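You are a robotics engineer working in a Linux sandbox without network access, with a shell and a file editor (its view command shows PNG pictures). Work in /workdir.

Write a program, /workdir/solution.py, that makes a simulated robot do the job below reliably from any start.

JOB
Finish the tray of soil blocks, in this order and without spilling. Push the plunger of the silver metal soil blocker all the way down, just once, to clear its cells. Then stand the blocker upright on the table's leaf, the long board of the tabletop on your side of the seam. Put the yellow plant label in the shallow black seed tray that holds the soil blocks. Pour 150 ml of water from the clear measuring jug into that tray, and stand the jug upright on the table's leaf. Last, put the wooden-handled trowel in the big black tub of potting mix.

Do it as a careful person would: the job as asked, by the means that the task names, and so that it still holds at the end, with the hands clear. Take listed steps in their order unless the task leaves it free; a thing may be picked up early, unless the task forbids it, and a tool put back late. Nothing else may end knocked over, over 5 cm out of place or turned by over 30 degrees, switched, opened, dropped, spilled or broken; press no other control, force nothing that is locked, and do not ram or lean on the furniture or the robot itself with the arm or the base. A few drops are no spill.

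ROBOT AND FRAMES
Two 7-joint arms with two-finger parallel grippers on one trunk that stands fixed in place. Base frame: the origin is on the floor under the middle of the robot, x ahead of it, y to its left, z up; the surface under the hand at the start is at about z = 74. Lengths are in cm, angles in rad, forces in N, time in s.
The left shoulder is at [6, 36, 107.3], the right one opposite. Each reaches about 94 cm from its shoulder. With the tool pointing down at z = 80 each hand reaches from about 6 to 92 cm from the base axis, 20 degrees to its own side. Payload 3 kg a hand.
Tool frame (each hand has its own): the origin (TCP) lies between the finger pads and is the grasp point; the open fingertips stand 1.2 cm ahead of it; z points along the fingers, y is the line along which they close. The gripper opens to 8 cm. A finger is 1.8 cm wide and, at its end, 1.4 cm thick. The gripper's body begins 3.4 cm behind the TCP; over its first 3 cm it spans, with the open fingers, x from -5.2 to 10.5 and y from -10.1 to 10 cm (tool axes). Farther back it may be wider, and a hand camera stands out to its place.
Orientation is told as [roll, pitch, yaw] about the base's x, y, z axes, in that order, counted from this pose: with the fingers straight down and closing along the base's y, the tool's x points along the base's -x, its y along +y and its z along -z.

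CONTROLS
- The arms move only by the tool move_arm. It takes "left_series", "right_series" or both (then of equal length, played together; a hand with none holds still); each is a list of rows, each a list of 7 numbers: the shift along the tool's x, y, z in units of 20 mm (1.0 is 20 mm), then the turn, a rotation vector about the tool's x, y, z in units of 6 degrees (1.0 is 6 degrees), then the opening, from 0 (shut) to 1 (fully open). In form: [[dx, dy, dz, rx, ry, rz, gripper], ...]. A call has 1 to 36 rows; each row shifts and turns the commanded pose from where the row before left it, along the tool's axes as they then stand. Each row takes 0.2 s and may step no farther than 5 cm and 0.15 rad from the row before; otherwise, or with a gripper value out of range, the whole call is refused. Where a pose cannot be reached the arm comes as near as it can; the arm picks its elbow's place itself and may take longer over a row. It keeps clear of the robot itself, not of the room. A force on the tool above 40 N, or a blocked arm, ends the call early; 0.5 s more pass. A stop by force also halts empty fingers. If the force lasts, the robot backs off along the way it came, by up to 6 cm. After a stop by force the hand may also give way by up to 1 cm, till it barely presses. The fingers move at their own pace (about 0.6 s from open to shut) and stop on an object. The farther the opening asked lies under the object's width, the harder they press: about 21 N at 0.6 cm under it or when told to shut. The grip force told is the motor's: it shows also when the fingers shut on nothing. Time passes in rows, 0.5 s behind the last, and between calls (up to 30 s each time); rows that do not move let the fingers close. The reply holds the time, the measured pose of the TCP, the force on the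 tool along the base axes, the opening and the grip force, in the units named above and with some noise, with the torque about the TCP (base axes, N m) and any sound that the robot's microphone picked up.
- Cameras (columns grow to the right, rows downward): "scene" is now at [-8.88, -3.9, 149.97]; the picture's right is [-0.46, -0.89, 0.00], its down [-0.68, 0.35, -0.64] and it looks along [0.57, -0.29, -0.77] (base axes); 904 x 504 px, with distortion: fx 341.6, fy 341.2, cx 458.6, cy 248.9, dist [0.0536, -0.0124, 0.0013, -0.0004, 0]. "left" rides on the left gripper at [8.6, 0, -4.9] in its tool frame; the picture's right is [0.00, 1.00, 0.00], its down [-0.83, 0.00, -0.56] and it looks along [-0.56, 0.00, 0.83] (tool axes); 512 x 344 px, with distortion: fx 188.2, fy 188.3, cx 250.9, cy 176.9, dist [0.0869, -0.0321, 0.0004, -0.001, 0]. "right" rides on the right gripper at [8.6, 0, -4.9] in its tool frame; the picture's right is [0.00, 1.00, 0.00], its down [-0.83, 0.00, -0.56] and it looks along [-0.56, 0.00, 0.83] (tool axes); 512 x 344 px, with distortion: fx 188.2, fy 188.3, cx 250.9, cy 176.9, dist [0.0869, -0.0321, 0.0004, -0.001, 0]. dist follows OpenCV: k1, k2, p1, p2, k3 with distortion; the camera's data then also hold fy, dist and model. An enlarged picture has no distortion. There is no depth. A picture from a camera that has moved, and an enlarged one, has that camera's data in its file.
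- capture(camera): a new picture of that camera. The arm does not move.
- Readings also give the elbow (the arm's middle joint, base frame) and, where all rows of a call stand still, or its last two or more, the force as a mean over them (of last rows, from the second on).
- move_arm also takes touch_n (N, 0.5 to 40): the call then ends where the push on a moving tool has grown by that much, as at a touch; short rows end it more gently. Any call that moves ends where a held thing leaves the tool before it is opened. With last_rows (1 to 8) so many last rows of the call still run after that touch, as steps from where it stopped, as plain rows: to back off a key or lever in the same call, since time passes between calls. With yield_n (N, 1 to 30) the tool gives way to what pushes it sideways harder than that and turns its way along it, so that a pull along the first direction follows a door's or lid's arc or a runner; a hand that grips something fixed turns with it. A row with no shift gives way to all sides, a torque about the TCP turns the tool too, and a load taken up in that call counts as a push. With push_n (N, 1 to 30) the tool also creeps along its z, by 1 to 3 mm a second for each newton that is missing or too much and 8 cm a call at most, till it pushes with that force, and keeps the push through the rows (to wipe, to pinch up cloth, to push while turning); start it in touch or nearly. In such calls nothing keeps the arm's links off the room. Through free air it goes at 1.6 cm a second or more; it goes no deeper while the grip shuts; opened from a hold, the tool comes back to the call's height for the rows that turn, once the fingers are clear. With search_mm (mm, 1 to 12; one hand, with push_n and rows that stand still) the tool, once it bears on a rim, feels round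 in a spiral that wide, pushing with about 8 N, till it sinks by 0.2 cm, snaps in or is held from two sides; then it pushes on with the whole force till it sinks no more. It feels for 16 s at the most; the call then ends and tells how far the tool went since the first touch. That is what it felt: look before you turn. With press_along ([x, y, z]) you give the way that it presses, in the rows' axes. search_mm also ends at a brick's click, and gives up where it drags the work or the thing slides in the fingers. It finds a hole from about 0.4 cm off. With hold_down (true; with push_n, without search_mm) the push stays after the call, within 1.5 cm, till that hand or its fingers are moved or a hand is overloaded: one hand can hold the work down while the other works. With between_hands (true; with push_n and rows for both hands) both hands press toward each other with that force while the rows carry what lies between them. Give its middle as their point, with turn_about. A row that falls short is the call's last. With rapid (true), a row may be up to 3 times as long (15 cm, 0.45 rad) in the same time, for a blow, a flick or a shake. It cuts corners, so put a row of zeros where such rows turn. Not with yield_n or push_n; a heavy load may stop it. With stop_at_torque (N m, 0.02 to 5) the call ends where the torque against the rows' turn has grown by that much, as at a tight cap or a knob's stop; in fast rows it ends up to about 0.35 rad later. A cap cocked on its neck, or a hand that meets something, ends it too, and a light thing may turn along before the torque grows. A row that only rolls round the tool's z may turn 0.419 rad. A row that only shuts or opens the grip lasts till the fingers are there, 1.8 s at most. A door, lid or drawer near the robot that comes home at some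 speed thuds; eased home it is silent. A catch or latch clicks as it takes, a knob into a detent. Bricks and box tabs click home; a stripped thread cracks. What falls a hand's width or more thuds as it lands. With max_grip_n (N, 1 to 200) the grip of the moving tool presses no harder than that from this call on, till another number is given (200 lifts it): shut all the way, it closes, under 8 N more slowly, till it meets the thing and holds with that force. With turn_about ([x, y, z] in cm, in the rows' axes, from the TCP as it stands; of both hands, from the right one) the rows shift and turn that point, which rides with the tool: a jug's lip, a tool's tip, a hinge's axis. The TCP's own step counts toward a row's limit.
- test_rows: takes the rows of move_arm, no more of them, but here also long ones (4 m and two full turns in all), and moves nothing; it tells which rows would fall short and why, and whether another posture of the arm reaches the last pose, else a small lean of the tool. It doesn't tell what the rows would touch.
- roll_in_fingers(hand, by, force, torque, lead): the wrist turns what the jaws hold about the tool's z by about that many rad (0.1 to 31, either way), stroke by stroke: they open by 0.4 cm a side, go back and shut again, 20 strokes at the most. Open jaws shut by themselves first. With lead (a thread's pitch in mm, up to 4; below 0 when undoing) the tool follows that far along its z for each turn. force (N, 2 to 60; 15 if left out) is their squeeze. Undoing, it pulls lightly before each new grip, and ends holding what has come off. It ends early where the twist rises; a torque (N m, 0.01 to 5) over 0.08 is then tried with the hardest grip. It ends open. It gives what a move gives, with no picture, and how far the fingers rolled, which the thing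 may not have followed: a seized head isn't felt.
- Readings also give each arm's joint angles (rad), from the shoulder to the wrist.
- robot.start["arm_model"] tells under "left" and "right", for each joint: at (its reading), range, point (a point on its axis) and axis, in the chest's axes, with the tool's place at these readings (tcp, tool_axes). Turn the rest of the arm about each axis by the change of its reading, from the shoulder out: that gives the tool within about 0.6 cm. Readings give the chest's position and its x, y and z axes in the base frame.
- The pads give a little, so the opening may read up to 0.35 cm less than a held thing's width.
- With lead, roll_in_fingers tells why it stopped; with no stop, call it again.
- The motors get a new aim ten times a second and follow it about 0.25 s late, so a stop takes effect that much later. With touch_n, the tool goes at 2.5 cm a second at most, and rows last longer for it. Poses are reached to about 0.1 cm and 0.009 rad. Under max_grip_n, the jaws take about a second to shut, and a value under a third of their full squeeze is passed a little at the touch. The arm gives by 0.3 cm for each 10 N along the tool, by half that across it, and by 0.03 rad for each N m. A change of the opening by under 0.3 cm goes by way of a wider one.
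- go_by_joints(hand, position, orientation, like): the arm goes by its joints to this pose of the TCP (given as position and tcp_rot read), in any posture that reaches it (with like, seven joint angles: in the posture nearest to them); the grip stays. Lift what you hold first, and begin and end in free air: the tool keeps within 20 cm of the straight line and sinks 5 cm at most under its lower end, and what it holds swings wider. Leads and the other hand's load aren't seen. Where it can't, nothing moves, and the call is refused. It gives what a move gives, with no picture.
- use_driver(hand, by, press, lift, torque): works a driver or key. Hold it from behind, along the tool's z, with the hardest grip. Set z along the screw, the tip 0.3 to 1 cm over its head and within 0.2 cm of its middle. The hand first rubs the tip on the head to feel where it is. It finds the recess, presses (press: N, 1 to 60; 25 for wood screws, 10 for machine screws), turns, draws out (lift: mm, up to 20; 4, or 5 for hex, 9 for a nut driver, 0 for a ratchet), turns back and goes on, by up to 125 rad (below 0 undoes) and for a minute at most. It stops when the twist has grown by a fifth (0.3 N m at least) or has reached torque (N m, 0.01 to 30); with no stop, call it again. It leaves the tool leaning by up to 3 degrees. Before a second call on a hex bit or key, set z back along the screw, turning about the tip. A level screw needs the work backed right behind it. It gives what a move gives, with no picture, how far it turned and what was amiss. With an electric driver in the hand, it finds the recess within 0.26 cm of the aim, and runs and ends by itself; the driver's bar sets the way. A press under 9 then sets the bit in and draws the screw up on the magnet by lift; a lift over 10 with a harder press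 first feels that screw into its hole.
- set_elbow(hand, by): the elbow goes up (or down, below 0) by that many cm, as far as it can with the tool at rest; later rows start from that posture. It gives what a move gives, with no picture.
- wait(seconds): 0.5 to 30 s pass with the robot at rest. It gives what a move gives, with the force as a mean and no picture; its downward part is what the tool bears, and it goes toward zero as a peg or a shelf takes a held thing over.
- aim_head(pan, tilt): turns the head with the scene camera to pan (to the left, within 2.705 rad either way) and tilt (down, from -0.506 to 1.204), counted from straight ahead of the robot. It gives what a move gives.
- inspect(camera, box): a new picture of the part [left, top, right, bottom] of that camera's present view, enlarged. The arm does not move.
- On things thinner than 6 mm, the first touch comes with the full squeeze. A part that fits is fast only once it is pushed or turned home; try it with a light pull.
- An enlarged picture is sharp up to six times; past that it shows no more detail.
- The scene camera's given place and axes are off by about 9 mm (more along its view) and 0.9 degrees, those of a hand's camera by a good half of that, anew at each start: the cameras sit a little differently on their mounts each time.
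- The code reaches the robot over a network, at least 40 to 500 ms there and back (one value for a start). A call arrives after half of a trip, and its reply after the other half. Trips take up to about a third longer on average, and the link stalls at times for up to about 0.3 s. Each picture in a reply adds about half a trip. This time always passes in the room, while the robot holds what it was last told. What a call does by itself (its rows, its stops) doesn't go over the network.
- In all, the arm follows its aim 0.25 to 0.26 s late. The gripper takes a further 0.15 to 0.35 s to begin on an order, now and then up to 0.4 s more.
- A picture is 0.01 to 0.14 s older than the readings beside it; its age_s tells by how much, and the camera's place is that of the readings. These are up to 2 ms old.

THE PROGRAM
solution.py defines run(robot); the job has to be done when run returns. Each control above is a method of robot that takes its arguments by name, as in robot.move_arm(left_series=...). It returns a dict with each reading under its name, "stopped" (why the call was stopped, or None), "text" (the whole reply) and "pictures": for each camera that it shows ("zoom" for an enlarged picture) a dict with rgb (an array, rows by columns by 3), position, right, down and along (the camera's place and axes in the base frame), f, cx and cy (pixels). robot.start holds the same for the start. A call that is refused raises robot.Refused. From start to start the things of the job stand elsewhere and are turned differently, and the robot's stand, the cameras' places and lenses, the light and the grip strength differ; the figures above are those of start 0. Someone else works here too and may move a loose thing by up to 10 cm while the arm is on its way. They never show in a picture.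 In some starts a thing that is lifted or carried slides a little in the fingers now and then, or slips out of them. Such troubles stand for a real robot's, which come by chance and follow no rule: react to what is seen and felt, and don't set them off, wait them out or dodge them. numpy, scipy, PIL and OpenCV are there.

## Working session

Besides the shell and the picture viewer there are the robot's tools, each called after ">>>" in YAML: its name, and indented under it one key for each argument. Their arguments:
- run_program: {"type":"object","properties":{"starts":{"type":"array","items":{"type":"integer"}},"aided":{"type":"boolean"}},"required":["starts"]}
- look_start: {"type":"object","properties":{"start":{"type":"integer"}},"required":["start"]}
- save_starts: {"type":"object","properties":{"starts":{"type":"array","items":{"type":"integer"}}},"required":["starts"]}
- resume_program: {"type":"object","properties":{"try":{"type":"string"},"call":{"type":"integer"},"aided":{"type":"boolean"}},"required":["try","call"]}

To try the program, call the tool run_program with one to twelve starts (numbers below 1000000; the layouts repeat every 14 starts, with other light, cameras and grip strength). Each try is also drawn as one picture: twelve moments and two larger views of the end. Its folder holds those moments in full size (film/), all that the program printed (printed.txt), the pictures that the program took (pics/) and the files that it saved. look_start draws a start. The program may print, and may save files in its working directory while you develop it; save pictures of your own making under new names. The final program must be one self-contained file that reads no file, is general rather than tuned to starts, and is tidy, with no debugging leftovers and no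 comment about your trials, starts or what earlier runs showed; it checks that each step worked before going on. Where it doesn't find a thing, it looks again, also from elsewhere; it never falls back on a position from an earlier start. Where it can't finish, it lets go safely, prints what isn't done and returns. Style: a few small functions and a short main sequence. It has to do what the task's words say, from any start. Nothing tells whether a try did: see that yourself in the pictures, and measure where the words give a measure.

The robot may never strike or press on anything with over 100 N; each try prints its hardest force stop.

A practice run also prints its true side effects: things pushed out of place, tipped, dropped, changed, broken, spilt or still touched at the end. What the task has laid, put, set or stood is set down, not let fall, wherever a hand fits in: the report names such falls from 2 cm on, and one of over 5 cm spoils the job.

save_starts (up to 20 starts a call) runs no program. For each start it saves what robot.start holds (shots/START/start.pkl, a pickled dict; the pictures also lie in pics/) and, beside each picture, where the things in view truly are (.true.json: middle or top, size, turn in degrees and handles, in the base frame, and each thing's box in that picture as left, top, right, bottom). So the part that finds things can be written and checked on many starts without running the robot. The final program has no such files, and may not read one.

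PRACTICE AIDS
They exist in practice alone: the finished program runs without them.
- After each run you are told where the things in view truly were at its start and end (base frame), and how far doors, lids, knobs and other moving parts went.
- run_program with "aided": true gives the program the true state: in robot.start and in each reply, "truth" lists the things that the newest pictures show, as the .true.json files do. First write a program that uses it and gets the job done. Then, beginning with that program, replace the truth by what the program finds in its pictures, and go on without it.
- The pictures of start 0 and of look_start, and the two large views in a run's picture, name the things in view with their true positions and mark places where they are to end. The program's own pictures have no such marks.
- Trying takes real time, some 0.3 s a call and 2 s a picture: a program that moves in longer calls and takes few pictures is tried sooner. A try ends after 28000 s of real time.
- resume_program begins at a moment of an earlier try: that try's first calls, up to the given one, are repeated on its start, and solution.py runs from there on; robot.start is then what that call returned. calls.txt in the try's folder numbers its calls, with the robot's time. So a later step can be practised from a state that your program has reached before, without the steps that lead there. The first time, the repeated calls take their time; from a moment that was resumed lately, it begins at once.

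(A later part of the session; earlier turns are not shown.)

```bash
cd /workdir; grep -v '^  #\|TRUE' runs/016_start112/spy.txt | grep -E '^[A-Z]{3}' | cut -c1-220; echo; grep -E '^(FIT|CHOSE|TROUBLE)' runs/016_start113/spy.txt | cut -c1-220; grep LACK runs/016_start113/spy.txt | tr '\n' ';'
```

```text
STEP get_ready
FIT calibrate/get_ready fingers [-0.06  0.    0.44  0.  ] q 0.63 err None 0.2s
FIT calibrate/get_ready fingers [ 0.11 -0.42 -0.73  0.  ] q 0.55 err None 0.2s
STEP clear_blocker
FIT where/approach leaf [38.12 17.25 74.   -0.  ] q 0.48 err [ 0.88 -0.75 -0.22] 0.4s
FIT where/approach tray [82.81 -0.63 74.   -0.08] q 0.59 err [ 1.51 -1.63 -0.37] 0.3s
FIT where/approach tub [ 81.44 -36.03  74.    -0.04] q 0.39 err [ 1.54 -1.53 -0.44] 0.4s
FIT where/approach blocker [70.47  0.87 74.   -0.01] q 0.37 err [ 1.17 -0.93 -0.46] 0.4s
FIT where/approach label [28.61 17.11 74.    1.44] q 0.67 err [ 1.01 -0.79 -0.23] 0.6s
FIT where/approach jug [36.58 -6.23 74.   -1.89] q 0.43 err [ 1.05 -1.25 -0.14] 2.6s
FIT where/approach trowel [ 34.23 -36.    74.     0.02] q 0.43 err [ 1.13 -1.3   1.14] 3.0s
CHOSE blocker 4 left turn 0.00 lean 0.00 [ 70.47   0.87 109.6    0.     0.    -0.01] [ 70.47   0.87 110.     0.     0.    -0.01] r [73, 73, 73] tw [1.3, 1.3] 0.0s
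FIT see/approach blocker [69.2   1.95 74.    0.01] q 0.45 err [-0.1   0.15  0.32] 0.3s
CHOSE blocker 4 left turn 0.00 lean 0.00 [ 69.2    1.95 109.6    0.     0.     0.01] [ 69.2    1.95 110.     0.     0.     0.01] r [71, 71, 71] tw [1.3, 1.3] 0.0s
FIT check_unmoved/clear_blocker blocker [69.01  1.81 74.    0.01] q 0.46 err [-0.29  0.01  0.32] 0.1s
STEP stand_blocker
CHOSE blocker 32 left turn 0.00 lean 0.00 [ 69.2    1.95 109.6    0.     0.     0.01] [36.31 65.26 99.6   0.    0.   -0.  ] r [71, 71, 71, 42, 42] tw [1.3, 0.0] 0.0s
FIT see/approach blocker [69.06  1.77 74.   -0.01] q 0.47 err [-0.24 -0.03  0.15] 0.3s
CHOSE blocker 32 left turn 0.00 lean 0.00 [ 69.06   1.77 109.6    0.     0.    -0.01] [36.31 65.26 99.6   0.    0.   -0.  ] r [71, 71, 71, 42, 42] tw [1.3, 0.0] 0.0s
FIT check_unmoved/pick blocker [69.11  1.81 74.   -0.01] q 0.46 err [-0.19  0.01  0.15] 0.1s
CHOSE blocker 8 left turn 0.00 lean 0.00 [ 36.31  65.26 110.     0.     0.    -0.  ] [36.31 65.26 99.6   0.    0.   -0.  ] r [42, 42] tw [0.0, 0.0] 0.0s
FIT see/put blocker [36.37 65.08 73.59  0.  ] q 0.47 err [-0.33 -0.02  0.28] 0.3s
STEP lay_label
CHOSE label 72 right turn 0.00 lean 0.00 [28.61 17.11 84.8   0.    0.    1.44] [72.15  4.2  75.4   0.    0.    1.49] r [57, 57, 57, 77, 77] tw [-0.5, 0.2] 0.1s
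FIT see/approach label [27.77 17.77 74.    1.44] q 0.77 err [ 0.17 -0.13 -0.23] 0.2s
CHOSE label 72 right turn 0.00 lean 0.00 [27.77 17.77 84.8   0.    0.    1.44] [72.15  4.2  75.4   0.    0.    1.49] r [58, 58, 58, 77, 77] tw [-0.5, 0.2] 0.1s
FIT check_unmoved/pick label [27.72 17.91 74.    1.44] q 0.71 err [ 0.12  0.01 -0.23] 0.1s
FIT see/look_into tray [79.53  0.87 74.   -0.07] q 0.41 err [-1.77 -0.13 -0.07] 0.3s
CHOSE label 6 right turn 0.00 lean 0.00 [68.67  3.15 95.4   0.    0.    1.5 ] [68.67  3.15 75.4   0.    0.    1.5 ] r [73, 73] tw [0.2, 0.2] 0.0s
FIT see/put label [68.82  3.15 74.89  1.5 ] q 0.71 err [ 0.22 -0.25 -0.23] 0.2s
STEP water_tray
CHOSE jug 12 right turn 1.57 lean 0.00 [ 34.09 -13.84  95.4    0.     0.    -0.32] [70.62  4.51 97.1  -1.22  0.    1.5 ] r [35, 35, 35, 81, 80, 78, 76] tw [-1.8, 0.2] 0.0s
FIT see/approach jug [35.31 -5.06 74.   -1.78] q 0.46 err [-0.21 -0.08  5.96] 0.6s
CHOSE jug 12 right turn 1.57 lean 0.00 [ 33.64 -12.89  95.4    0.     0.    -0.21] [70.62  4.51 97.1  -1.22  0.    1.5 ] r [36, 36, 36, 81, 80, 78, 76] tw [-1.7, 0.2] 0.0s
FIT check_unmoved/pick jug [35.83 -4.88 74.   -1.78] q 0.38 err [0.3  0.11 5.96] 0.1s
FIT see/look_into tray [81.69  0.59 74.   -0.07] q 0.43 err [ 0.39 -0.41 -0.07] 0.3s
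CHOSE jug 3 right turn 1.57 lean 0.00 [79.73  3.73 98.71 -0.44  0.    1.5 ] [72.78  4.23 97.1  -1.22  0.    1.5 ] r [83, 81, 80, 77] tw [0.2, 0.2] 0.0s
LACK 152.5 tilt -44.6 full 4.985
LACK 147.5 tilt -48.1 full 4.985
LACK 154.6 tilt -50.8 full 4.985
LACK 159.7 tilt -54.3 full 4.985
LACK 131.1 tilt -56.8 full 4.985
LACK 69.0 tilt -60.2 full 4.985
LACK 17.0 tilt -62.3 full 4.985
LACK 8.8 tilt -62.7 full 4.985
LACK 2.7 tilt -63.2 full 4.985
LACK -0.4 tilt -0.2 full 4.985
CHOSE jug 20 right turn 1.57 lean 0.00 [ 36.16  25.26 105.4    0.     0.     6.28] [36.16 25.26 85.4   0.    0.    6.28] r [68, 68] tw [-1.9, -1.9] 0.0s
FIT see/put jug [36.24 32.63 74.44 -1.7 ] q 0.38 err [-0.17 -0.36 -0.56] 0.5s
STEP lay_trowel
FIT see/look_into tub [ 79.57 -34.72  74.    -0.04] q 0.37 err [-0.33 -0.22 -0.2 ] 0.3s
CHOSE trowel 432 right turn 0.00 lean 0.25 [ 32.98 -36.02  84.95   0.     0.25   0.02] [ 69.33 -34.33  82.95   0.     0.25  -0.04] r [26, 26, 29, 29, 63, 63] tw [-0.8, -0.9] 0.4s
FIT see/approach trowel [ 33.16 -34.78  74.    -0.01] q 0.41 err [ 0.06 -0.08 -0.49] 0.5s
CHOSE trowel 432 right turn 0.00 lean 0.25 [ 31.91 -34.77  84.95   0.     0.25  -0.01] [ 69.33 -34.33  82.95   0.     0.25  -0.04] r [25, 25, 30, 30, 63, 63] tw [-0.8, -0.9] 0.4s
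FIT check_unmoved/pick trowel [ 33.72 -34.78  74.    -0.01] q 0.19 err [ 0.62 -0.08 -0.49] 0.1s
CHOSE trowel 9 right turn 0.00 lean 0.25 [ 69.33 -34.33 102.95   0.     0.25  -0.04] [ 69.33 -34.33  82.95   0.     0.25  -0.04] r [63, 63] tw [-0.9, -0.9] 0.0s
FIT see/put trowel [ 70.18 -34.46  82.88  -0.04] q 0.60 err [-0.32  0.04 -0.08] 0.5s
STEP withdraw

FIT calibrate/get_ready fingers [ 0.15 -0.19  0.89  0.  ] q 0.61 err None 0.2s
FIT calibrate/get_ready fingers [-0.02  0.46  0.17  0.  ] q 0.57 err None 0.2s
FIT where/approach leaf [41.03 21.94 74.    0.02] q 0.41 err [-1.22 -1.06  0.87] 0.4s
FIT where/approach tray [85.71  4.12 74.   -0.05] q 0.52 err [-0.59 -1.88  1.31] 0.3s
FIT where/approach tub [ 85.38 -30.42  74.    -0.03] q 0.29 err [ 0.48 -0.92  0.03] 0.4s
FIT where/approach blocker [72.8   5.81 74.   -0.01] q 0.40 err [-1.5  -0.99 -0.35] 0.4s
FIT where/approach label [42.3  39.47 74.   -2.11] q 0.62 err [-0.9  -2.53  0.2 ] 0.6s
FIT where/approach jug [ 34.89 -17.34  74.    -3.3 ] q 0.45 err [ 0.41 -1.08 -0.33] 2.8s
FIT where/approach trowel [ 38.73 -31.12  74.     0.03] q 0.43 err [ 0.63 -1.43  1.95] 2.8s
CHOSE blocker 4 left turn 0.00 lean 0.00 [ 72.8    5.81 109.6    0.     0.    -0.01] [ 72.8    5.81 110.     0.     0.    -0.01] r [73, 73, 73] tw [1.2, 1.2] 0.0s
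FIT see/approach blocker [73.83  6.89 74.    0.  ] q 0.50 err [-0.47  0.09  0.04] 0.3s
CHOSE blocker 4 left turn 0.00 lean 0.00 [ 73.83   6.89 109.6    0.     0.     0.  ] [ 73.83   6.89 110.     0.     0.     0.  ] r [73, 73, 73] tw [1.2, 1.2] 0.0s
FIT check_unmoved/clear_blocker blocker [73.97  6.84 74.    0.  ] q 0.41 err [-0.33  0.04  0.04] 0.1s
CHOSE blocker 32 left turn 0.00 lean 0.00 [ 73.83   6.89 109.6    0.     0.     0.  ] [38.3  69.9  99.6   0.    0.    0.02] r [73, 73, 73, 46, 46] tw [1.2, -0.0] 0.0s
FIT see/approach blocker [73.92  6.75 74.   -0.03] q 0.48 err [-0.48  0.05 -0.52] 0.3s
CHOSE blocker 32 left turn 0.00 lean 0.00 [ 73.92   6.75 109.6    0.     0.    -0.03] [38.3  69.9  99.6   0.    0.    0.02] r [73, 73, 73, 46, 46] tw [1.2, -0.0] 0.0s
FIT check_unmoved/pick blocker [74.02  6.75 74.   -0.03] q 0.49 err [-0.38  0.05 -0.52] 0.1s
CHOSE blocker 8 left turn 0.00 lean 0.00 [ 38.3   69.9  110.     0.     0.     0.02] [38.3  69.9  99.6   0.    0.    0.02] r [46, 46] tw [-0.0, -0.0] 0.0s
FIT see/put blocker [38.11 69.78 73.72  0.02] q 0.45 err [-0.49 -0.02  0.32] 0.3s
CHOSE label 72 left turn 0.00 lean 0.00 [42.3  39.47 84.8   0.    0.   -2.11] [74.8   6.14 75.4   0.    0.   -1.62] r [36, 36, 36, 74, 74] tw [-1.4, -0.4] 0.1s
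FIT see/approach label [43.42 42.28 74.   -2.12] q 0.79 err [ 0.22  0.28 -0.6 ] 0.2s
CHOSE label 72 left turn 0.00 lean 0.00 [43.42 42.28 84.8   0.    0.   -2.12] [74.8   6.14 75.4   0.    0.   -1.62] r [37, 37, 37, 74, 74] tw [-1.5, -0.4] 0.1s
FIT see/approach label [43.38 42.23 74.   -2.12] q 0.77 err [ 0.17  0.23 -0.6 ] 0.2s
CHOSE label 72 left turn 0.00 lean 0.00 [43.38 42.23 84.8   0.    0.   -2.12] [74.8   6.14 75.4   0.    0.   -1.62] r [37, 37, 37, 74, 74] tw [-1.5, -0.4] 0.1s
FIT check_unmoved/pick label [45.02 39.98 74.   -2.12] q 0.02 err [-6.28 -3.22 -0.6 ] 0.1s
TROUBLE Trouble('the label is no longer under the fingers')
CHOSE label 72 left turn 0.00 lean 0.00 [43.38 42.23 84.8   0.    0.   -2.12] [74.8   6.14 75.4   0.    0.   -1.62] r [37, 37, 37, 74, 74] tw [-1.5, -0.4] 0.1s
FIT see/approach label [51.53 43.5  74.   -2.12] q 0.77 err [ 0.23  0.3  -0.6 ] 0.2s
CHOSE label 72 left turn 0.00 lean 0.00 [51.53 43.5  84.8   0.    0.   -2.12] [74.8   6.14 75.4   0.    0.   -1.62] r [46, 46, 46, 74, 74] tw [-1.5, -0.4] 0.1s
FIT see/approach label [51.44 43.5  74.   -2.12] q 0.77 err [ 0.14  0.3  -0.6 ] 0.2s
CHOSE label 72 left turn 0.00 lean 0.00 [51.44 43.5  84.8   0.    0.   -2.12] [74.8   6.14 75.4   0.    0.   -1.62] r [46, 46, 46, 74, 74] tw [-1.5, -0.4] 0.1s
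FIT check_unmoved/pick label [51.39 43.41 74.   -2.12] q 0.73 err [ 0.09  0.21 -0.6 ] 0.1s
FIT see/look_into tray [83.46  5.81 74.   -0.09] q 0.38 err [-2.84 -0.19 -1.07] 0.3s
CHOSE label 6 left turn 0.00 lean 0.00 [72.42  5.78 95.4   0.    0.   -1.66] [72.42  5.78 75.4   0.    0.   -1.66] r [72, 72] tw [-0.4, -0.4] 0.0s
FIT see/put label [72.47  6.07 74.91 -1.65] q 0.74 err [0.07 0.47 0.29] 0.2s
CHOSE jug 12 left turn 1.57 lean 0.00 [ 27.   -16.05  95.4    0.     0.    -1.73] [73.73  6.61 97.1  -1.22  0.    1.08] r [56, 56, 56, 80, 78, 76, 73] tw [0.2, 2.3] 0.0s
FIT see/approach jug [ 34.52 -15.98  74.    -3.27] q 0.39 err [0.04 0.28 1.71] 0.6s
CHOSE jug 12 left turn 1.57 lean 0.00 [ 26.58 -14.97  95.4    0.     0.    -1.7 ] [73.73  6.61 97.1  -1.22  0.    1.08] r [54, 54, 54, 80, 78, 76, 73] tw [0.3, 2.3] 0.0s
FIT check_unmoved/pick jug [ 34.42 -15.89  74.    -3.27] q 0.32 err [-0.06  0.38  1.71] 0.1s
FIT see/look_into tray [84.78  5.81 74.   -0.03] q 0.39 err [-1.62 -0.19  2.2 ] 0.3s
CHOSE jug 3 left turn 1.57 lean 0.00 [81.34  3.14 98.71 -0.44  0.    1.14] [75.01  6.06 97.1  -1.22  0.    1.14] r [82, 80, 78, 75] tw [2.3, 2.3] 0.0s
CHOSE jug 20 left turn 1.57 lean 0.00 [ 39.03  21.91 105.4    0.     0.     6.3 ] [39.03 21.91 85.4   0.    0.    6.3 ] r [35, 35] tw [1.2, 1.2] 0.0s
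FIT see/put jug [38.63 29.57 74.51 -1.57] q 0.37 err [-0.14 -0.23 -1.01] 0.5s
FIT see/look_into tub [ 84.63 -29.49  74.    -0.04] q 0.34 err [-0.27  0.01 -0.21] 0.3s
CHOSE trowel 432 right turn 0.00 lean 0.00 [ 37.49 -31.17  84.8    0.     0.     0.03] [ 74.39 -29.09  82.8    0.     0.    -0.04] r [31, 31, 36, 36, 68, 68] tw [-0.9, -0.9] 0.4s
FIT see/approach trowel [ 38.27 -29.72  74.     0.  ] q 0.39 err [ 0.17 -0.02  0.06] 0.5s
CHOSE trowel 432 right turn 0.00 lean 0.00 [ 37.02 -29.72  84.8    0.     0.     0.  ] [ 74.39 -29.09  82.8    0.     0.    -0.04] r [31, 31, 37, 37, 68, 68] tw [-1.0, -0.9] 0.4s
FIT check_unmoved/pick trowel [ 38.92 -29.77  74.     0.  ] q 0.27 err [ 0.82 -0.07  0.06] 0.1s
CHOSE trowel 9 right turn 0.00 lean 0.00 [ 74.39 -29.09 102.8    0.     0.    -0.04] [ 74.39 -29.09  82.8    0.     0.    -0.04] r [68, 68] tw [-0.9, -0.9] 0.0s
FIT see/put trowel [ 75.09 -29.17  82.93  -0.03] q 0.56 err [-0.31 -0.07  0.54] 0.5s
LACK 157.6 tilt -44.8 full 5.035;LACK 156.6 tilt -48.0 full 5.035;LACK 158.7 tilt -51.1 full 5.035;LACK 153.6 tilt -53.8 full 5.035;LACK 124.0 tilt -57.3 full 5.035;LACK 73.0 tilt -59.9 full 5.035;LACK 17.0 tilt -62.4 full 5.035;LACK -0.4 tilt -63.2 full 5.035;LACK -0.4 tilt -0.2 full 5.035;
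```

View /workdir/runs/016_start112/film.png

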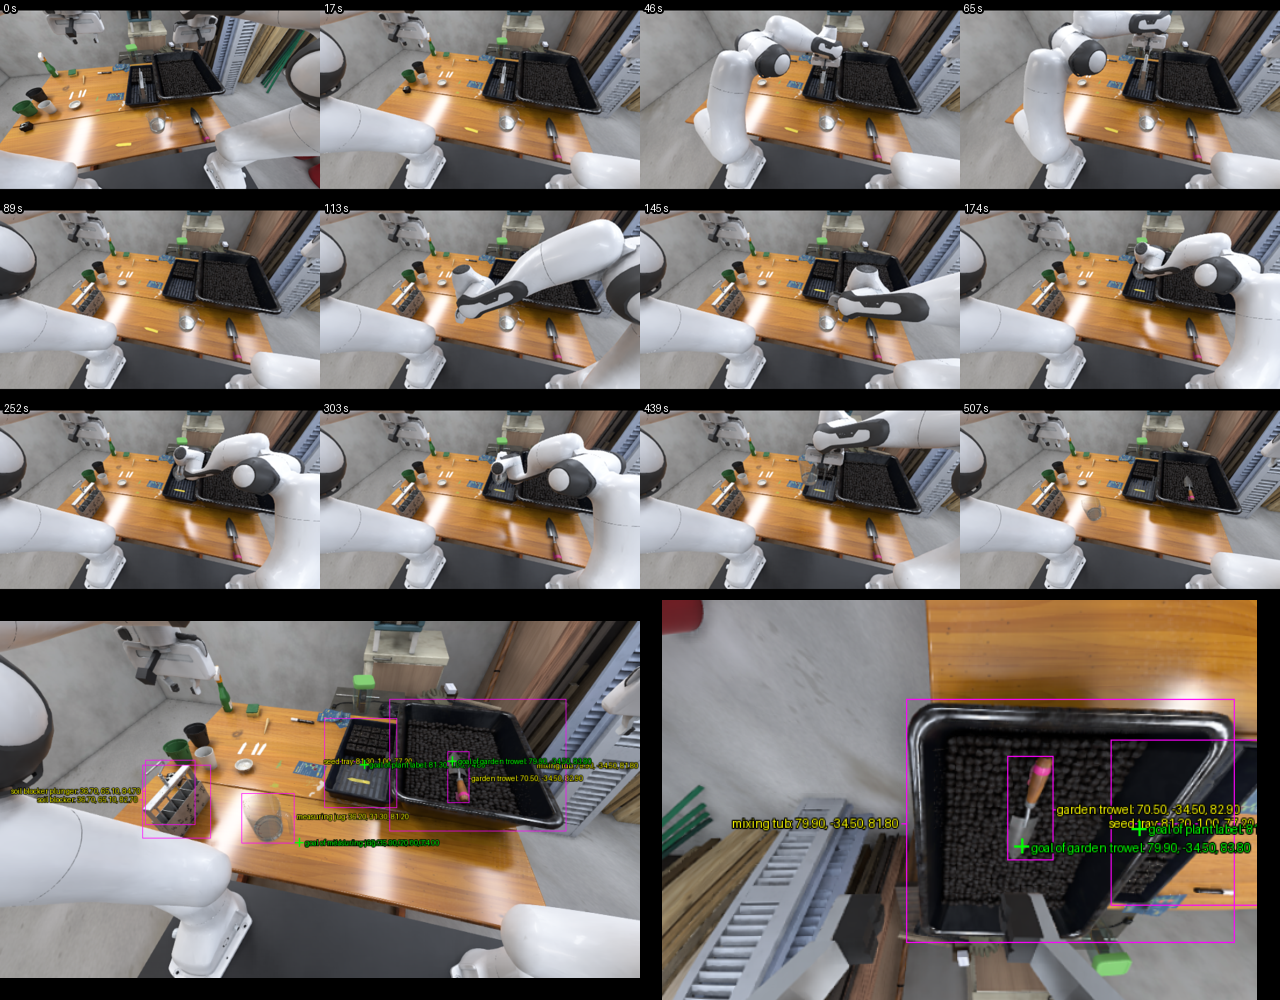

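>>> run_program:
  starts: [114,115,116,117,118,119,120,121,122,123,124,125]
  aided: true

```text
start 114: the program ran to its end; ended at 485 s after 128 calls; force stops 0; side effects: none; picture: runs/017_start114/film.png
truly, at the start (base frame, cm): soil blocker plunger middle [74.4, 11.8, 85.1], slid to -0.0 (shut 0.0, open 5.3); soil blocker middle [74.3, 11.8, 83.2], turned -180.0 degrees; table leaf top [40.0, 30.0, 74.0], turned 180.0 degrees; plant label middle [42.5, 42.6, 74.1], turned -55.0 degrees; seed tray middle [86.3, 11.0, 77.2], turned 176.0 degrees; measuring jug middle [33.1, -7.5, 81.2], turned 0.0 degrees; garden trowel middle [38.1, -24.7, 74.6], turned -90.0 degrees; mixing tub middle [84.9, -24.5, 81.8], turned 178.0 degrees
truly, at the end (base frame, cm): soil blocker plunger middle [41.9, 77.6, 84.7], slid to -0.0 (shut 0.0, open 5.3); soil blocker middle [41.8, 77.6, 82.7], turned 179.0 degrees; table leaf top [40.0, 30.0, 74.0], turned 180.0 degrees; plant label middle [74.1, 13.0, 74.5], turned -91.0 degrees; seed tray middle [86.3, 11.0, 77.2], turned 176.0 degrees; measuring jug middle [41.3, 47.6, 81.2], turned 91.0 degrees; garden trowel middle [75.3, -24.4, 82.9], turned -92.0 degrees; mixing tub middle [84.9, -24.5, 81.8], turned 178.0 degrees
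truly, parts that move: soil blocker plunger slides from 0 (shut) to 53 (open) mm: -0 at the start, -0 to 53 on the way, -0 at the end
All done.

start 115: the program ran to its end; ended at 516 s after 142 calls; force stops 0; side effects: none; picture: runs/017_start115/film.png
truly, at the start (base frame, cm): soil blocker plunger middle [69.4, 11.8, 85.1], slid to -0.0 (shut 0.0, open 5.3); soil blocker middle [69.3, 11.8, 83.2], turned -180.0 degrees; table leaf top [35.0, 30.0, 74.0], turned 180.0 degrees; plant label middle [31.2, 12.2, 74.1], turned -89.0 degrees; seed tray middle [81.3, 11.0, 77.2], turned 176.0 degrees; measuring jug middle [28.9, -9.2, 81.2], turned -40.0 degrees; garden trowel middle [33.1, -24.7, 74.6], turned -90.0 degrees; mixing tub middle [79.9, -24.5, 81.8], turned 178.0 degrees
truly, at the end (base frame, cm): soil blocker plunger middle [34.1, 77.2, 84.7], slid to -0.0 (shut 0.0, open 5.3); soil blocker middle [34.0, 77.2, 82.7], turned -179.0 degrees; table leaf top [35.0, 30.0, 74.0], turned 180.0 degrees; plant label middle [70.7, 10.4, 74.5], turned -93.0 degrees; seed tray middle [81.3, 11.0, 77.2], turned 176.0 degrees; measuring jug middle [36.0, 45.4, 81.2], turned 0.0 degrees; garden trowel middle [33.1, -24.7, 74.6], turned -90.0 degrees; mixing tub middle [79.9, -24.5, 81.8], turned 178.0 degrees
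truly, parts that move: soil blocker plunger slides from 0 (shut) to 53 (open) mm: -0 at the start, -0 to 53 on the way, -0 at the end
water_tray: the jug is not where it was
water_tray: the jug is no longer under the fingers
water_tray: the jug is no longer under the fingers
water_tray: the jug is no longer under the fingers
water_tray: the jug is no longer under the fingers
Not done: water_tray, lay_trowel

start 116: the program ran to its end; ended at 502 s after 140 calls; force stops 0; side effects: none; picture: runs/017_start116/film.png
truly, at the start (base frame, cm): soil blocker plunger middle [69.4, 11.8, 85.1], slid to -0.0 (shut 0.0, open 5.3); soil blocker middle [69.3, 11.8, 83.2], turned -180.0 degrees; table leaf top [35.0, 30.0, 74.0], turned 180.0 degrees; plant label middle [39.9, 41.8, 74.1], turned 127.0 degrees; seed tray middle [81.3, 11.0, 77.2], turned 176.0 degrees; measuring jug middle [32.5, 14.4, 81.2], turned 21.0 degrees; garden trowel middle [33.1, -24.7, 74.6], turned -90.0 degrees; mixing tub middle [79.9, -24.5, 81.8], turned 178.0 degrees
truly, at the end (base frame, cm): soil blocker plunger middle [36.7, 80.6, 84.7], slid to -0.0 (shut 0.0, open 5.3); soil blocker middle [36.6, 80.6, 82.7], turned 179.0 degrees; table leaf top [35.0, 30.0, 74.0], turned 180.0 degrees; plant label middle [67.7, 10.5, 74.5], turned 85.0 degrees; seed tray middle [81.4, 11.0, 77.2], turned 176.0 degrees; measuring jug middle [38.2, 48.4, 81.2], turned -4.0 degrees; garden trowel middle [33.1, -24.7, 74.6], turned -90.0 degrees; mixing tub middle [79.9, -24.5, 81.8], turned 178.0 degrees
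truly, parts that move: soil blocker plunger slides from 0 (shut) to 53 (open) mm: -0 at the start, -0 to 53 on the way, -0 at the end
water_tray: the jug is not where it was
water_tray: the jug is not where it was
water_tray: the jug is not where it was
water_tray: the jug is not where it was
water_tray: the jug is not where it was
Not done: water_tray, lay_trowel

start 117: the program ran to its end; ended at 336 s after 148 calls; force stops 0; side effects: none; picture: runs/017_start117/film.png
truly, at the start (base frame, cm): soil blocker plunger middle [74.4, 6.8, 85.1], slid to -0.0 (shut 0.0, open 5.3); soil blocker middle [74.3, 6.8, 83.2], turned -180.0 degrees; table leaf top [40.0, 25.0, 74.0], turned 180.0 degrees; plant label middle [37.6, 27.0, 74.1], turned 118.0 degrees; seed tray middle [86.3, 6.0, 77.2], turned 176.0 degrees; measuring jug middle [33.0, 1.7, 81.2], turned 143.0 degrees; garden trowel middle [38.1, -29.7, 74.6], turned -90.0 degrees; mixing tub middle [84.9, -29.5, 81.8], turned 178.0 degrees
truly, at the end (base frame, cm): soil blocker plunger middle [42.3, 73.2, 84.7], slid to -0.0 (shut 0.0, open 5.3); soil blocker middle [42.2, 73.2, 82.7], turned 178.0 degrees; table leaf top [40.0, 25.0, 74.0], turned 180.0 degrees; plant label middle [73.8, 5.4, 74.5], turned 89.0 degrees; seed tray middle [86.3, 6.0, 77.2], turned 176.0 degrees; measuring jug middle [33.0, 1.7, 81.2], turned 143.0 degrees; garden trowel middle [38.1, -29.7, 74.6], turned -90.0 degrees; mixing tub middle [84.9, -29.5, 81.8], turned 178.0 degrees
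truly, parts that move: soil blocker plunger slides from 0 (shut) to 53 (open) mm: -0 at the start, -0 to 53 on the way, -0 at the end
water_tray: the hand did not come to rest over the jug
water_tray: the hand did not come to rest over the jug
water_tray: the hand did not come to rest over the jug
water_tray: the hand did not come to rest over the jug
water_tray: the hand did not come to rest over the jug
Not done: water_tray, lay_trowel

start 118: the program ran to its end; ended at 528 s after 138 calls; force stops 1, the hardest at 40 N; side effects: none; picture: runs/017_start118/film.png
truly, at the start (base frame, cm): soil blocker plunger middle [74.4, 11.8, 85.1], slid to -0.0 (shut 0.0, open 5.3); soil blocker middle [74.3, 11.8, 83.2], turned -180.0 degrees; table leaf top [40.0, 30.0, 74.0], turned 180.0 degrees; plant label middle [35.2, 43.9, 74.1], turned -9.0 degrees; seed tray middle [86.3, 11.0, 77.2], turned 176.0 degrees; measuring jug middle [36.0, 1.4, 81.2], turned 68.0 degrees; garden trowel middle [38.1, -24.7, 74.6], turned -90.0 degrees; mixing tub middle [84.9, -24.5, 81.8], turned 178.0 degrees
truly, at the end (base frame, cm): soil blocker plunger middle [42.3, 78.4, 84.7], slid to -0.0 (shut 0.0, open 5.3); soil blocker middle [42.3, 78.4, 82.7], turned 180.0 degrees; table leaf top [40.0, 30.0, 74.0], turned 180.0 degrees; plant label middle [74.8, 14.5, 74.5], turned -92.0 degrees; seed tray middle [86.4, 11.0, 77.2], turned 176.0 degrees; measuring jug middle [41.5, 48.8, 81.2], turned 95.0 degrees; garden trowel middle [75.5, -24.3, 82.9], turned -92.0 degrees; mixing tub middle [84.9, -24.5, 81.8], turned 178.0 degrees
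truly, parts that move: soil blocker plunger slides from 0 (shut) to 53 (open) mm: -0 at the start, -0 to 53 on the way, -0 at the end
All done.

start 119: the program ran to its end; ended at 636 s after 176 calls; force stops 1, the hardest at 40 N; side effects: label was dropped, not set down; plant label was let fall 21 cm into its place; picture: runs/017_start119/film.png
truly, at the start (base frame, cm): soil blocker plunger middle [69.4, 11.8, 85.1], slid to -0.0 (shut 0.0, open 5.3); soil blocker middle [69.3, 11.8, 83.2], turned -180.0 degrees; table leaf top [35.0, 30.0, 74.0], turned 180.0 degrees; plant label middle [48.1, 33.3, 74.1], turned 174.0 degrees; seed tray middle [81.3, 11.0, 77.2], turned 176.0 degrees; measuring jug middle [29.2, -9.2, 81.2], turned -10.0 degrees; garden trowel middle [33.1, -24.7, 74.6], turned -90.0 degrees; mixing tub middle [79.9, -24.5, 81.8], turned 178.0 degrees
truly, at the end (base frame, cm): soil blocker plunger middle [35.0, 82.3, 84.7], slid to -0.0 (shut 0.0, open 5.3); soil blocker middle [35.0, 82.3, 82.7], turned 180.0 degrees; table leaf top [35.0, 30.0, 74.0], turned 180.0 degrees; seed tray middle [81.4, 11.0, 77.2], turned 176.0 degrees; measuring jug middle [37.3, 45.9, 81.2], turned 3.0 degrees; garden trowel middle [33.1, -24.7, 74.6], turned -90.0 degrees; mixing tub middle [79.9, -24.5, 81.8], turned 178.0 degrees
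truly, parts that move: soil blocker plunger slides from 0 (shut) to 53 (open) mm: -0 at the start, -0 to 53 on the way, -0 at the end
lay_label: the label slipped out
lay_label: the label slipped out
lay_label: the label slipped out
water_tray: the jug is not where it was
water_tray: the jug is no longer under the fingers
water_tray: the jug is no longer under the fingers
water_tray: the jug is no longer under the fingers
water_tray: the jug is no longer under the fingers
Not done: water_tray, lay_trowel

start 120: the program ran to its end; ended at 186 s after 151 calls; force stops 2, the hardest at 40 N; side effects: none; picture: runs/017_start120/film.png
truly, at the start (base frame, cm): soil blocker plunger middle [69.4, 6.8, 85.1], slid to -0.0 (shut 0.0, open 5.3); soil blocker middle [69.3, 6.8, 83.2], turned -180.0 degrees; table leaf top [35.0, 25.0, 74.0], turned 180.0 degrees; plant label middle [36.8, 38.7, 74.1], turned -80.0 degrees; seed tray middle [81.3, 6.0, 77.2], turned 176.0 degrees; measuring jug middle [28.8, -15.7, 81.2], turned 98.0 degrees; garden trowel middle [33.1, -29.7, 74.6], turned -90.0 degrees; mixing tub middle [79.9, -29.5, 81.8], turned 178.0 degrees
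truly, at the end (base frame, cm): soil blocker plunger middle [38.8, 78.2, 84.7], slid to -0.0 (shut 0.0, open 5.3); soil blocker middle [38.7, 78.2, 82.7], turned 179.0 degrees; table leaf top [35.0, 25.0, 74.0], turned 180.0 degrees; plant label middle [68.8, 7.5, 74.5], turned -92.0 degrees; seed tray middle [81.3, 6.0, 77.2], turned 176.0 degrees; measuring jug middle [28.8, -15.7, 81.2], turned 98.0 degrees; garden trowel middle [33.1, -29.7, 74.6], turned -90.0 degrees; mixing tub middle [79.9, -29.5, 81.8], turned 178.0 degrees
truly, parts that move: soil blocker plunger slides from 0 (shut) to 53 (open) mm: -0 at the start, -0 to 53 on the way, -0 at the end
lay_label: the label slipped out
lay_label: the label slipped out
water_tray: no arm can make the move with the jug
water_tray: no arm can make the move with the jug
water_tray: no arm can make the move with the jug
water_tray: no arm can make the move with the jug
water_tray: no arm can make the move with the jug
Not done: water_tray, lay_trowel

start 121: the program ran to its end; ended at 578 s after 166 calls; force stops 0; side effects: none; picture: runs/017_start121/film.png
truly, at the start (base frame, cm): soil blocker plunger middle [69.4, 11.8, 85.1], slid to -0.0 (shut 0.0, open 5.3); soil blocker middle [69.3, 11.8, 83.2], turned -180.0 degrees; table leaf top [35.0, 30.0, 74.0], turned 180.0 degrees; plant label middle [42.2, 26.1, 74.1], turned -116.0 degrees; seed tray middle [81.3, 11.0, 77.2], turned 176.0 degrees; measuring jug middle [32.4, -8.9, 81.2], turned -59.0 degrees; garden trowel middle [33.1, -24.7, 74.6], turned -90.0 degrees; mixing tub middle [79.9, -24.5, 81.8], turned 178.0 degrees
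truly, at the end (base frame, cm): soil blocker plunger middle [36.1, 76.2, 84.7], slid to -0.0 (shut 0.0, open 5.3); soil blocker middle [36.1, 76.2, 82.7], turned -180.0 degrees; table leaf top [35.0, 30.0, 74.0], turned 180.0 degrees; plant label middle [70.2, 10.1, 74.5], turned -92.0 degrees; seed tray middle [81.3, 11.0, 77.2], turned 176.0 degrees; measuring jug middle [42.0, 44.7, 81.2], turned 12.0 degrees; garden trowel middle [33.1, -24.7, 74.6], turned -90.0 degrees; mixing tub middle [79.9, -24.5, 81.8], turned 178.0 degrees
truly, parts that move: soil blocker plunger slides from 0 (shut) to 53 (open) mm: -0 at the start, -0 to 53 on the way, -0 at the end
water_tray: the hand did not come to rest over the jug
water_tray: the jug is no longer under the fingers
water_tray: the jug is not where it was
water_tray: the jug slipped out
water_tray: the jug is no longer under the fingers
Not done: water_tray, lay_trowel

start 122: the program ran to its end; ended at 172 s after 78 calls; force stops 1, the hardest at 40 N; side effects: label was dropped, not set down; plant label was let fall 24 cm into its place; picture: runs/017_start122/film.png
truly, at the start (base frame, cm): soil blocker plunger middle [69.4, 16.8, 85.1], slid to -0.0 (shut 0.0, open 5.3); soil blocker middle [69.3, 16.8, 83.2], turned -180.0 degrees; table leaf top [35.0, 35.0, 74.0], turned -180.0 degrees; plant label middle [36.5, 47.3, 74.1], turned -179.0 degrees; seed tray middle [81.3, 16.0, 77.2], turned 176.0 degrees; measuring jug middle [27.6, 7.2, 81.2], turned -103.0 degrees; garden trowel middle [33.1, -19.7, 74.6], turned -90.0 degrees; mixing tub middle [79.9, -19.5, 81.8], turned 178.0 degrees
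truly, at the end (base frame, cm): soil blocker plunger middle [36.7, 83.1, 84.7], slid to -0.0 (shut 0.0, open 5.3); soil blocker middle [36.7, 83.1, 82.7], turned 179.0 degrees; table leaf top [35.0, 35.0, 74.0], turned -180.0 degrees; plant label middle [64.3, 16.1, 74.5], turned 107.0 degrees; seed tray middle [81.3, 16.0, 77.2], turned 176.0 degrees; measuring jug middle [27.6, 7.2, 81.2], turned -103.0 degrees; garden trowel middle [33.1, -19.7, 74.6], turned -90.0 degrees; mixing tub middle [79.9, -19.5, 81.8], turned 178.0 degrees
truly, parts that move: soil blocker plunger slides from 0 (shut) to 53 (open) mm: -0 at the start, -0 to 53 on the way, -0 at the end
lay_label: the label slipped out
lay_label: the hand met something above the label
lay_label: the hand met something above the label
lay_label: the hand met something above the label
lay_label: the hand met something above the label
Not done: lay_label, water_tray, lay_trowel

start 123: the program ran to its end; ended at 165 s after 244 calls; force stops 0; side effects: none; picture: runs/017_start123/film.png
truly, at the start (base frame, cm): soil blocker plunger middle [69.4, 21.8, 85.1], slid to -0.0 (shut 0.0, open 5.3); soil blocker middle [69.3, 21.8, 83.2], turned -180.0 degrees; table leaf top [35.0, 40.0, 74.0], turned 180.0 degrees; plant label middle [22.7, 23.3, 74.1], turned 72.0 degrees; seed tray middle [81.3, 21.0, 77.2], turned 176.0 degrees; measuring jug middle [26.5, 1.2, 81.2], turned 121.0 degrees; garden trowel middle [33.1, -14.7, 74.6], turned -90.0 degrees; mixing tub middle [79.9, -14.5, 81.8], turned 178.0 degrees
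truly, at the end (base frame, cm): soil blocker plunger middle [39.6, 87.1, 84.7], slid to -0.0 (shut 0.0, open 5.3); soil blocker middle [39.6, 87.1, 82.7], turned 178.0 degrees; table leaf top [35.0, 40.0, 74.0], turned 180.0 degrees; plant label middle [22.7, 23.3, 74.1], turned 72.0 degrees; seed tray middle [81.3, 21.0, 77.2], turned 176.0 degrees; measuring jug middle [26.5, 1.2, 81.2], turned 121.0 degrees; garden trowel middle [33.1, -14.7, 74.6], turned -90.0 degrees; mixing tub middle [79.9, -14.5, 81.8], turned 178.0 degrees
truly, parts that move: soil blocker plunger slides from 0 (shut) to 53 (open) mm: -0 at the start, -0 to 53 on the way, -0 at the end
lay_label: no arm can make the move with the label
lay_label: no arm can make the move with the label
lay_label: no arm can make the move with the label
lay_label: no arm can make the move with the label
lay_label: no arm can make the move with the label
Not done: lay_label, water_tray, lay_trowel

start 124: the program ran to its end; ended at 655 s after 143 calls; force stops 0; side effects: none; picture: runs/017_start124/film.png
truly, at the start (base frame, cm): soil blocker plunger middle [69.4, 11.8, 85.1], slid to -0.0 (shut 0.0, open 5.3); soil blocker middle [69.3, 11.8, 83.2], turned -180.0 degrees; table leaf top [35.0, 30.0, 74.0], turned 180.0 degrees; plant label middle [47.3, 40.0, 74.1], turned -150.0 degrees; seed tray middle [81.3, 11.0, 77.2], turned 176.0 degrees; measuring jug middle [31.1, 8.3, 81.2], turned -95.0 degrees; garden trowel middle [33.1, -24.7, 74.6], turned -90.0 degrees; mixing tub middle [79.9, -24.5, 81.8], turned 178.0 degrees
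truly, at the end (base frame, cm): soil blocker plunger middle [36.5, 79.1, 84.7], slid to -0.0 (shut 0.0, open 5.3); soil blocker middle [36.4, 79.1, 82.7], turned 179.0 degrees; table leaf top [35.0, 30.0, 74.0], turned 180.0 degrees; plant label middle [69.8, 11.9, 74.5], turned 86.0 degrees; seed tray middle [81.3, 11.0, 77.2], turned 176.0 degrees; measuring jug middle [37.0, 47.0, 81.2], turned 5.0 degrees; garden trowel middle [70.5, -24.4, 82.9], turned -92.0 degrees; mixing tub middle [79.9, -24.5, 81.8], turned 178.0 degrees
truly, parts that move: soil blocker plunger slides from 0 (shut) to 53 (open) mm: -0 at the start, -0 to 53 on the way, -0 at the end
All done.

start 125: the program ran to its end; ended at 624 s after 192 calls; force stops 2, the hardest at 40 N; side effects: none; picture: runs/017_start125/film.png
truly, at the start (base frame, cm): soil blocker plunger middle [74.4, 6.8, 85.1], slid to -0.0 (shut 0.0, open 5.3); soil blocker middle [74.3, 6.8, 83.2], turned -180.0 degrees; table leaf top [40.0, 25.0, 74.0], turned 180.0 degrees; plant label middle [32.2, 24.1, 74.1], turned -178.0 degrees; seed tray middle [86.3, 6.0, 77.2], turned 176.0 degrees; measuring jug middle [37.5, -7.7, 81.2], turned 29.0 degrees; garden trowel middle [38.1, -29.7, 74.6], turned -90.0 degrees; mixing tub middle [84.9, -29.5, 81.8], turned 178.0 degrees
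truly, at the end (base frame, cm): soil blocker plunger middle [42.0, 71.8, 84.7], slid to -0.0 (shut 0.0, open 5.3); soil blocker middle [41.9, 71.8, 82.7], turned 179.0 degrees; table leaf top [40.0, 25.0, 74.0], turned 180.0 degrees; plant label middle [73.7, 4.8, 74.5], turned 87.0 degrees; seed tray middle [86.3, 6.0, 77.2], turned 176.0 degrees; measuring jug middle [40.9, 42.2, 81.2], turned 94.0 degrees; garden trowel middle [38.1, -29.7, 74.6], turned -90.0 degrees; mixing tub middle [84.9, -29.5, 81.8], turned 178.0 degrees
truly, parts that move: soil blocker plunger slides from 0 (shut) to 53 (open) mm: -0 at the start, -0 to 53 on the way, -0 at the end
lay_label: the label is no longer under the fingers
lay_label: the label slipped out
water_tray: the hand did not come to rest over the jug
water_tray: the hand did not come to rest over the jug
water_tray: the jug is not where it was
water_tray: the jug is no longer under the fingers
water_tray: the jug is no longer under the fingers
Not done: water_tray, lay_trowel
```

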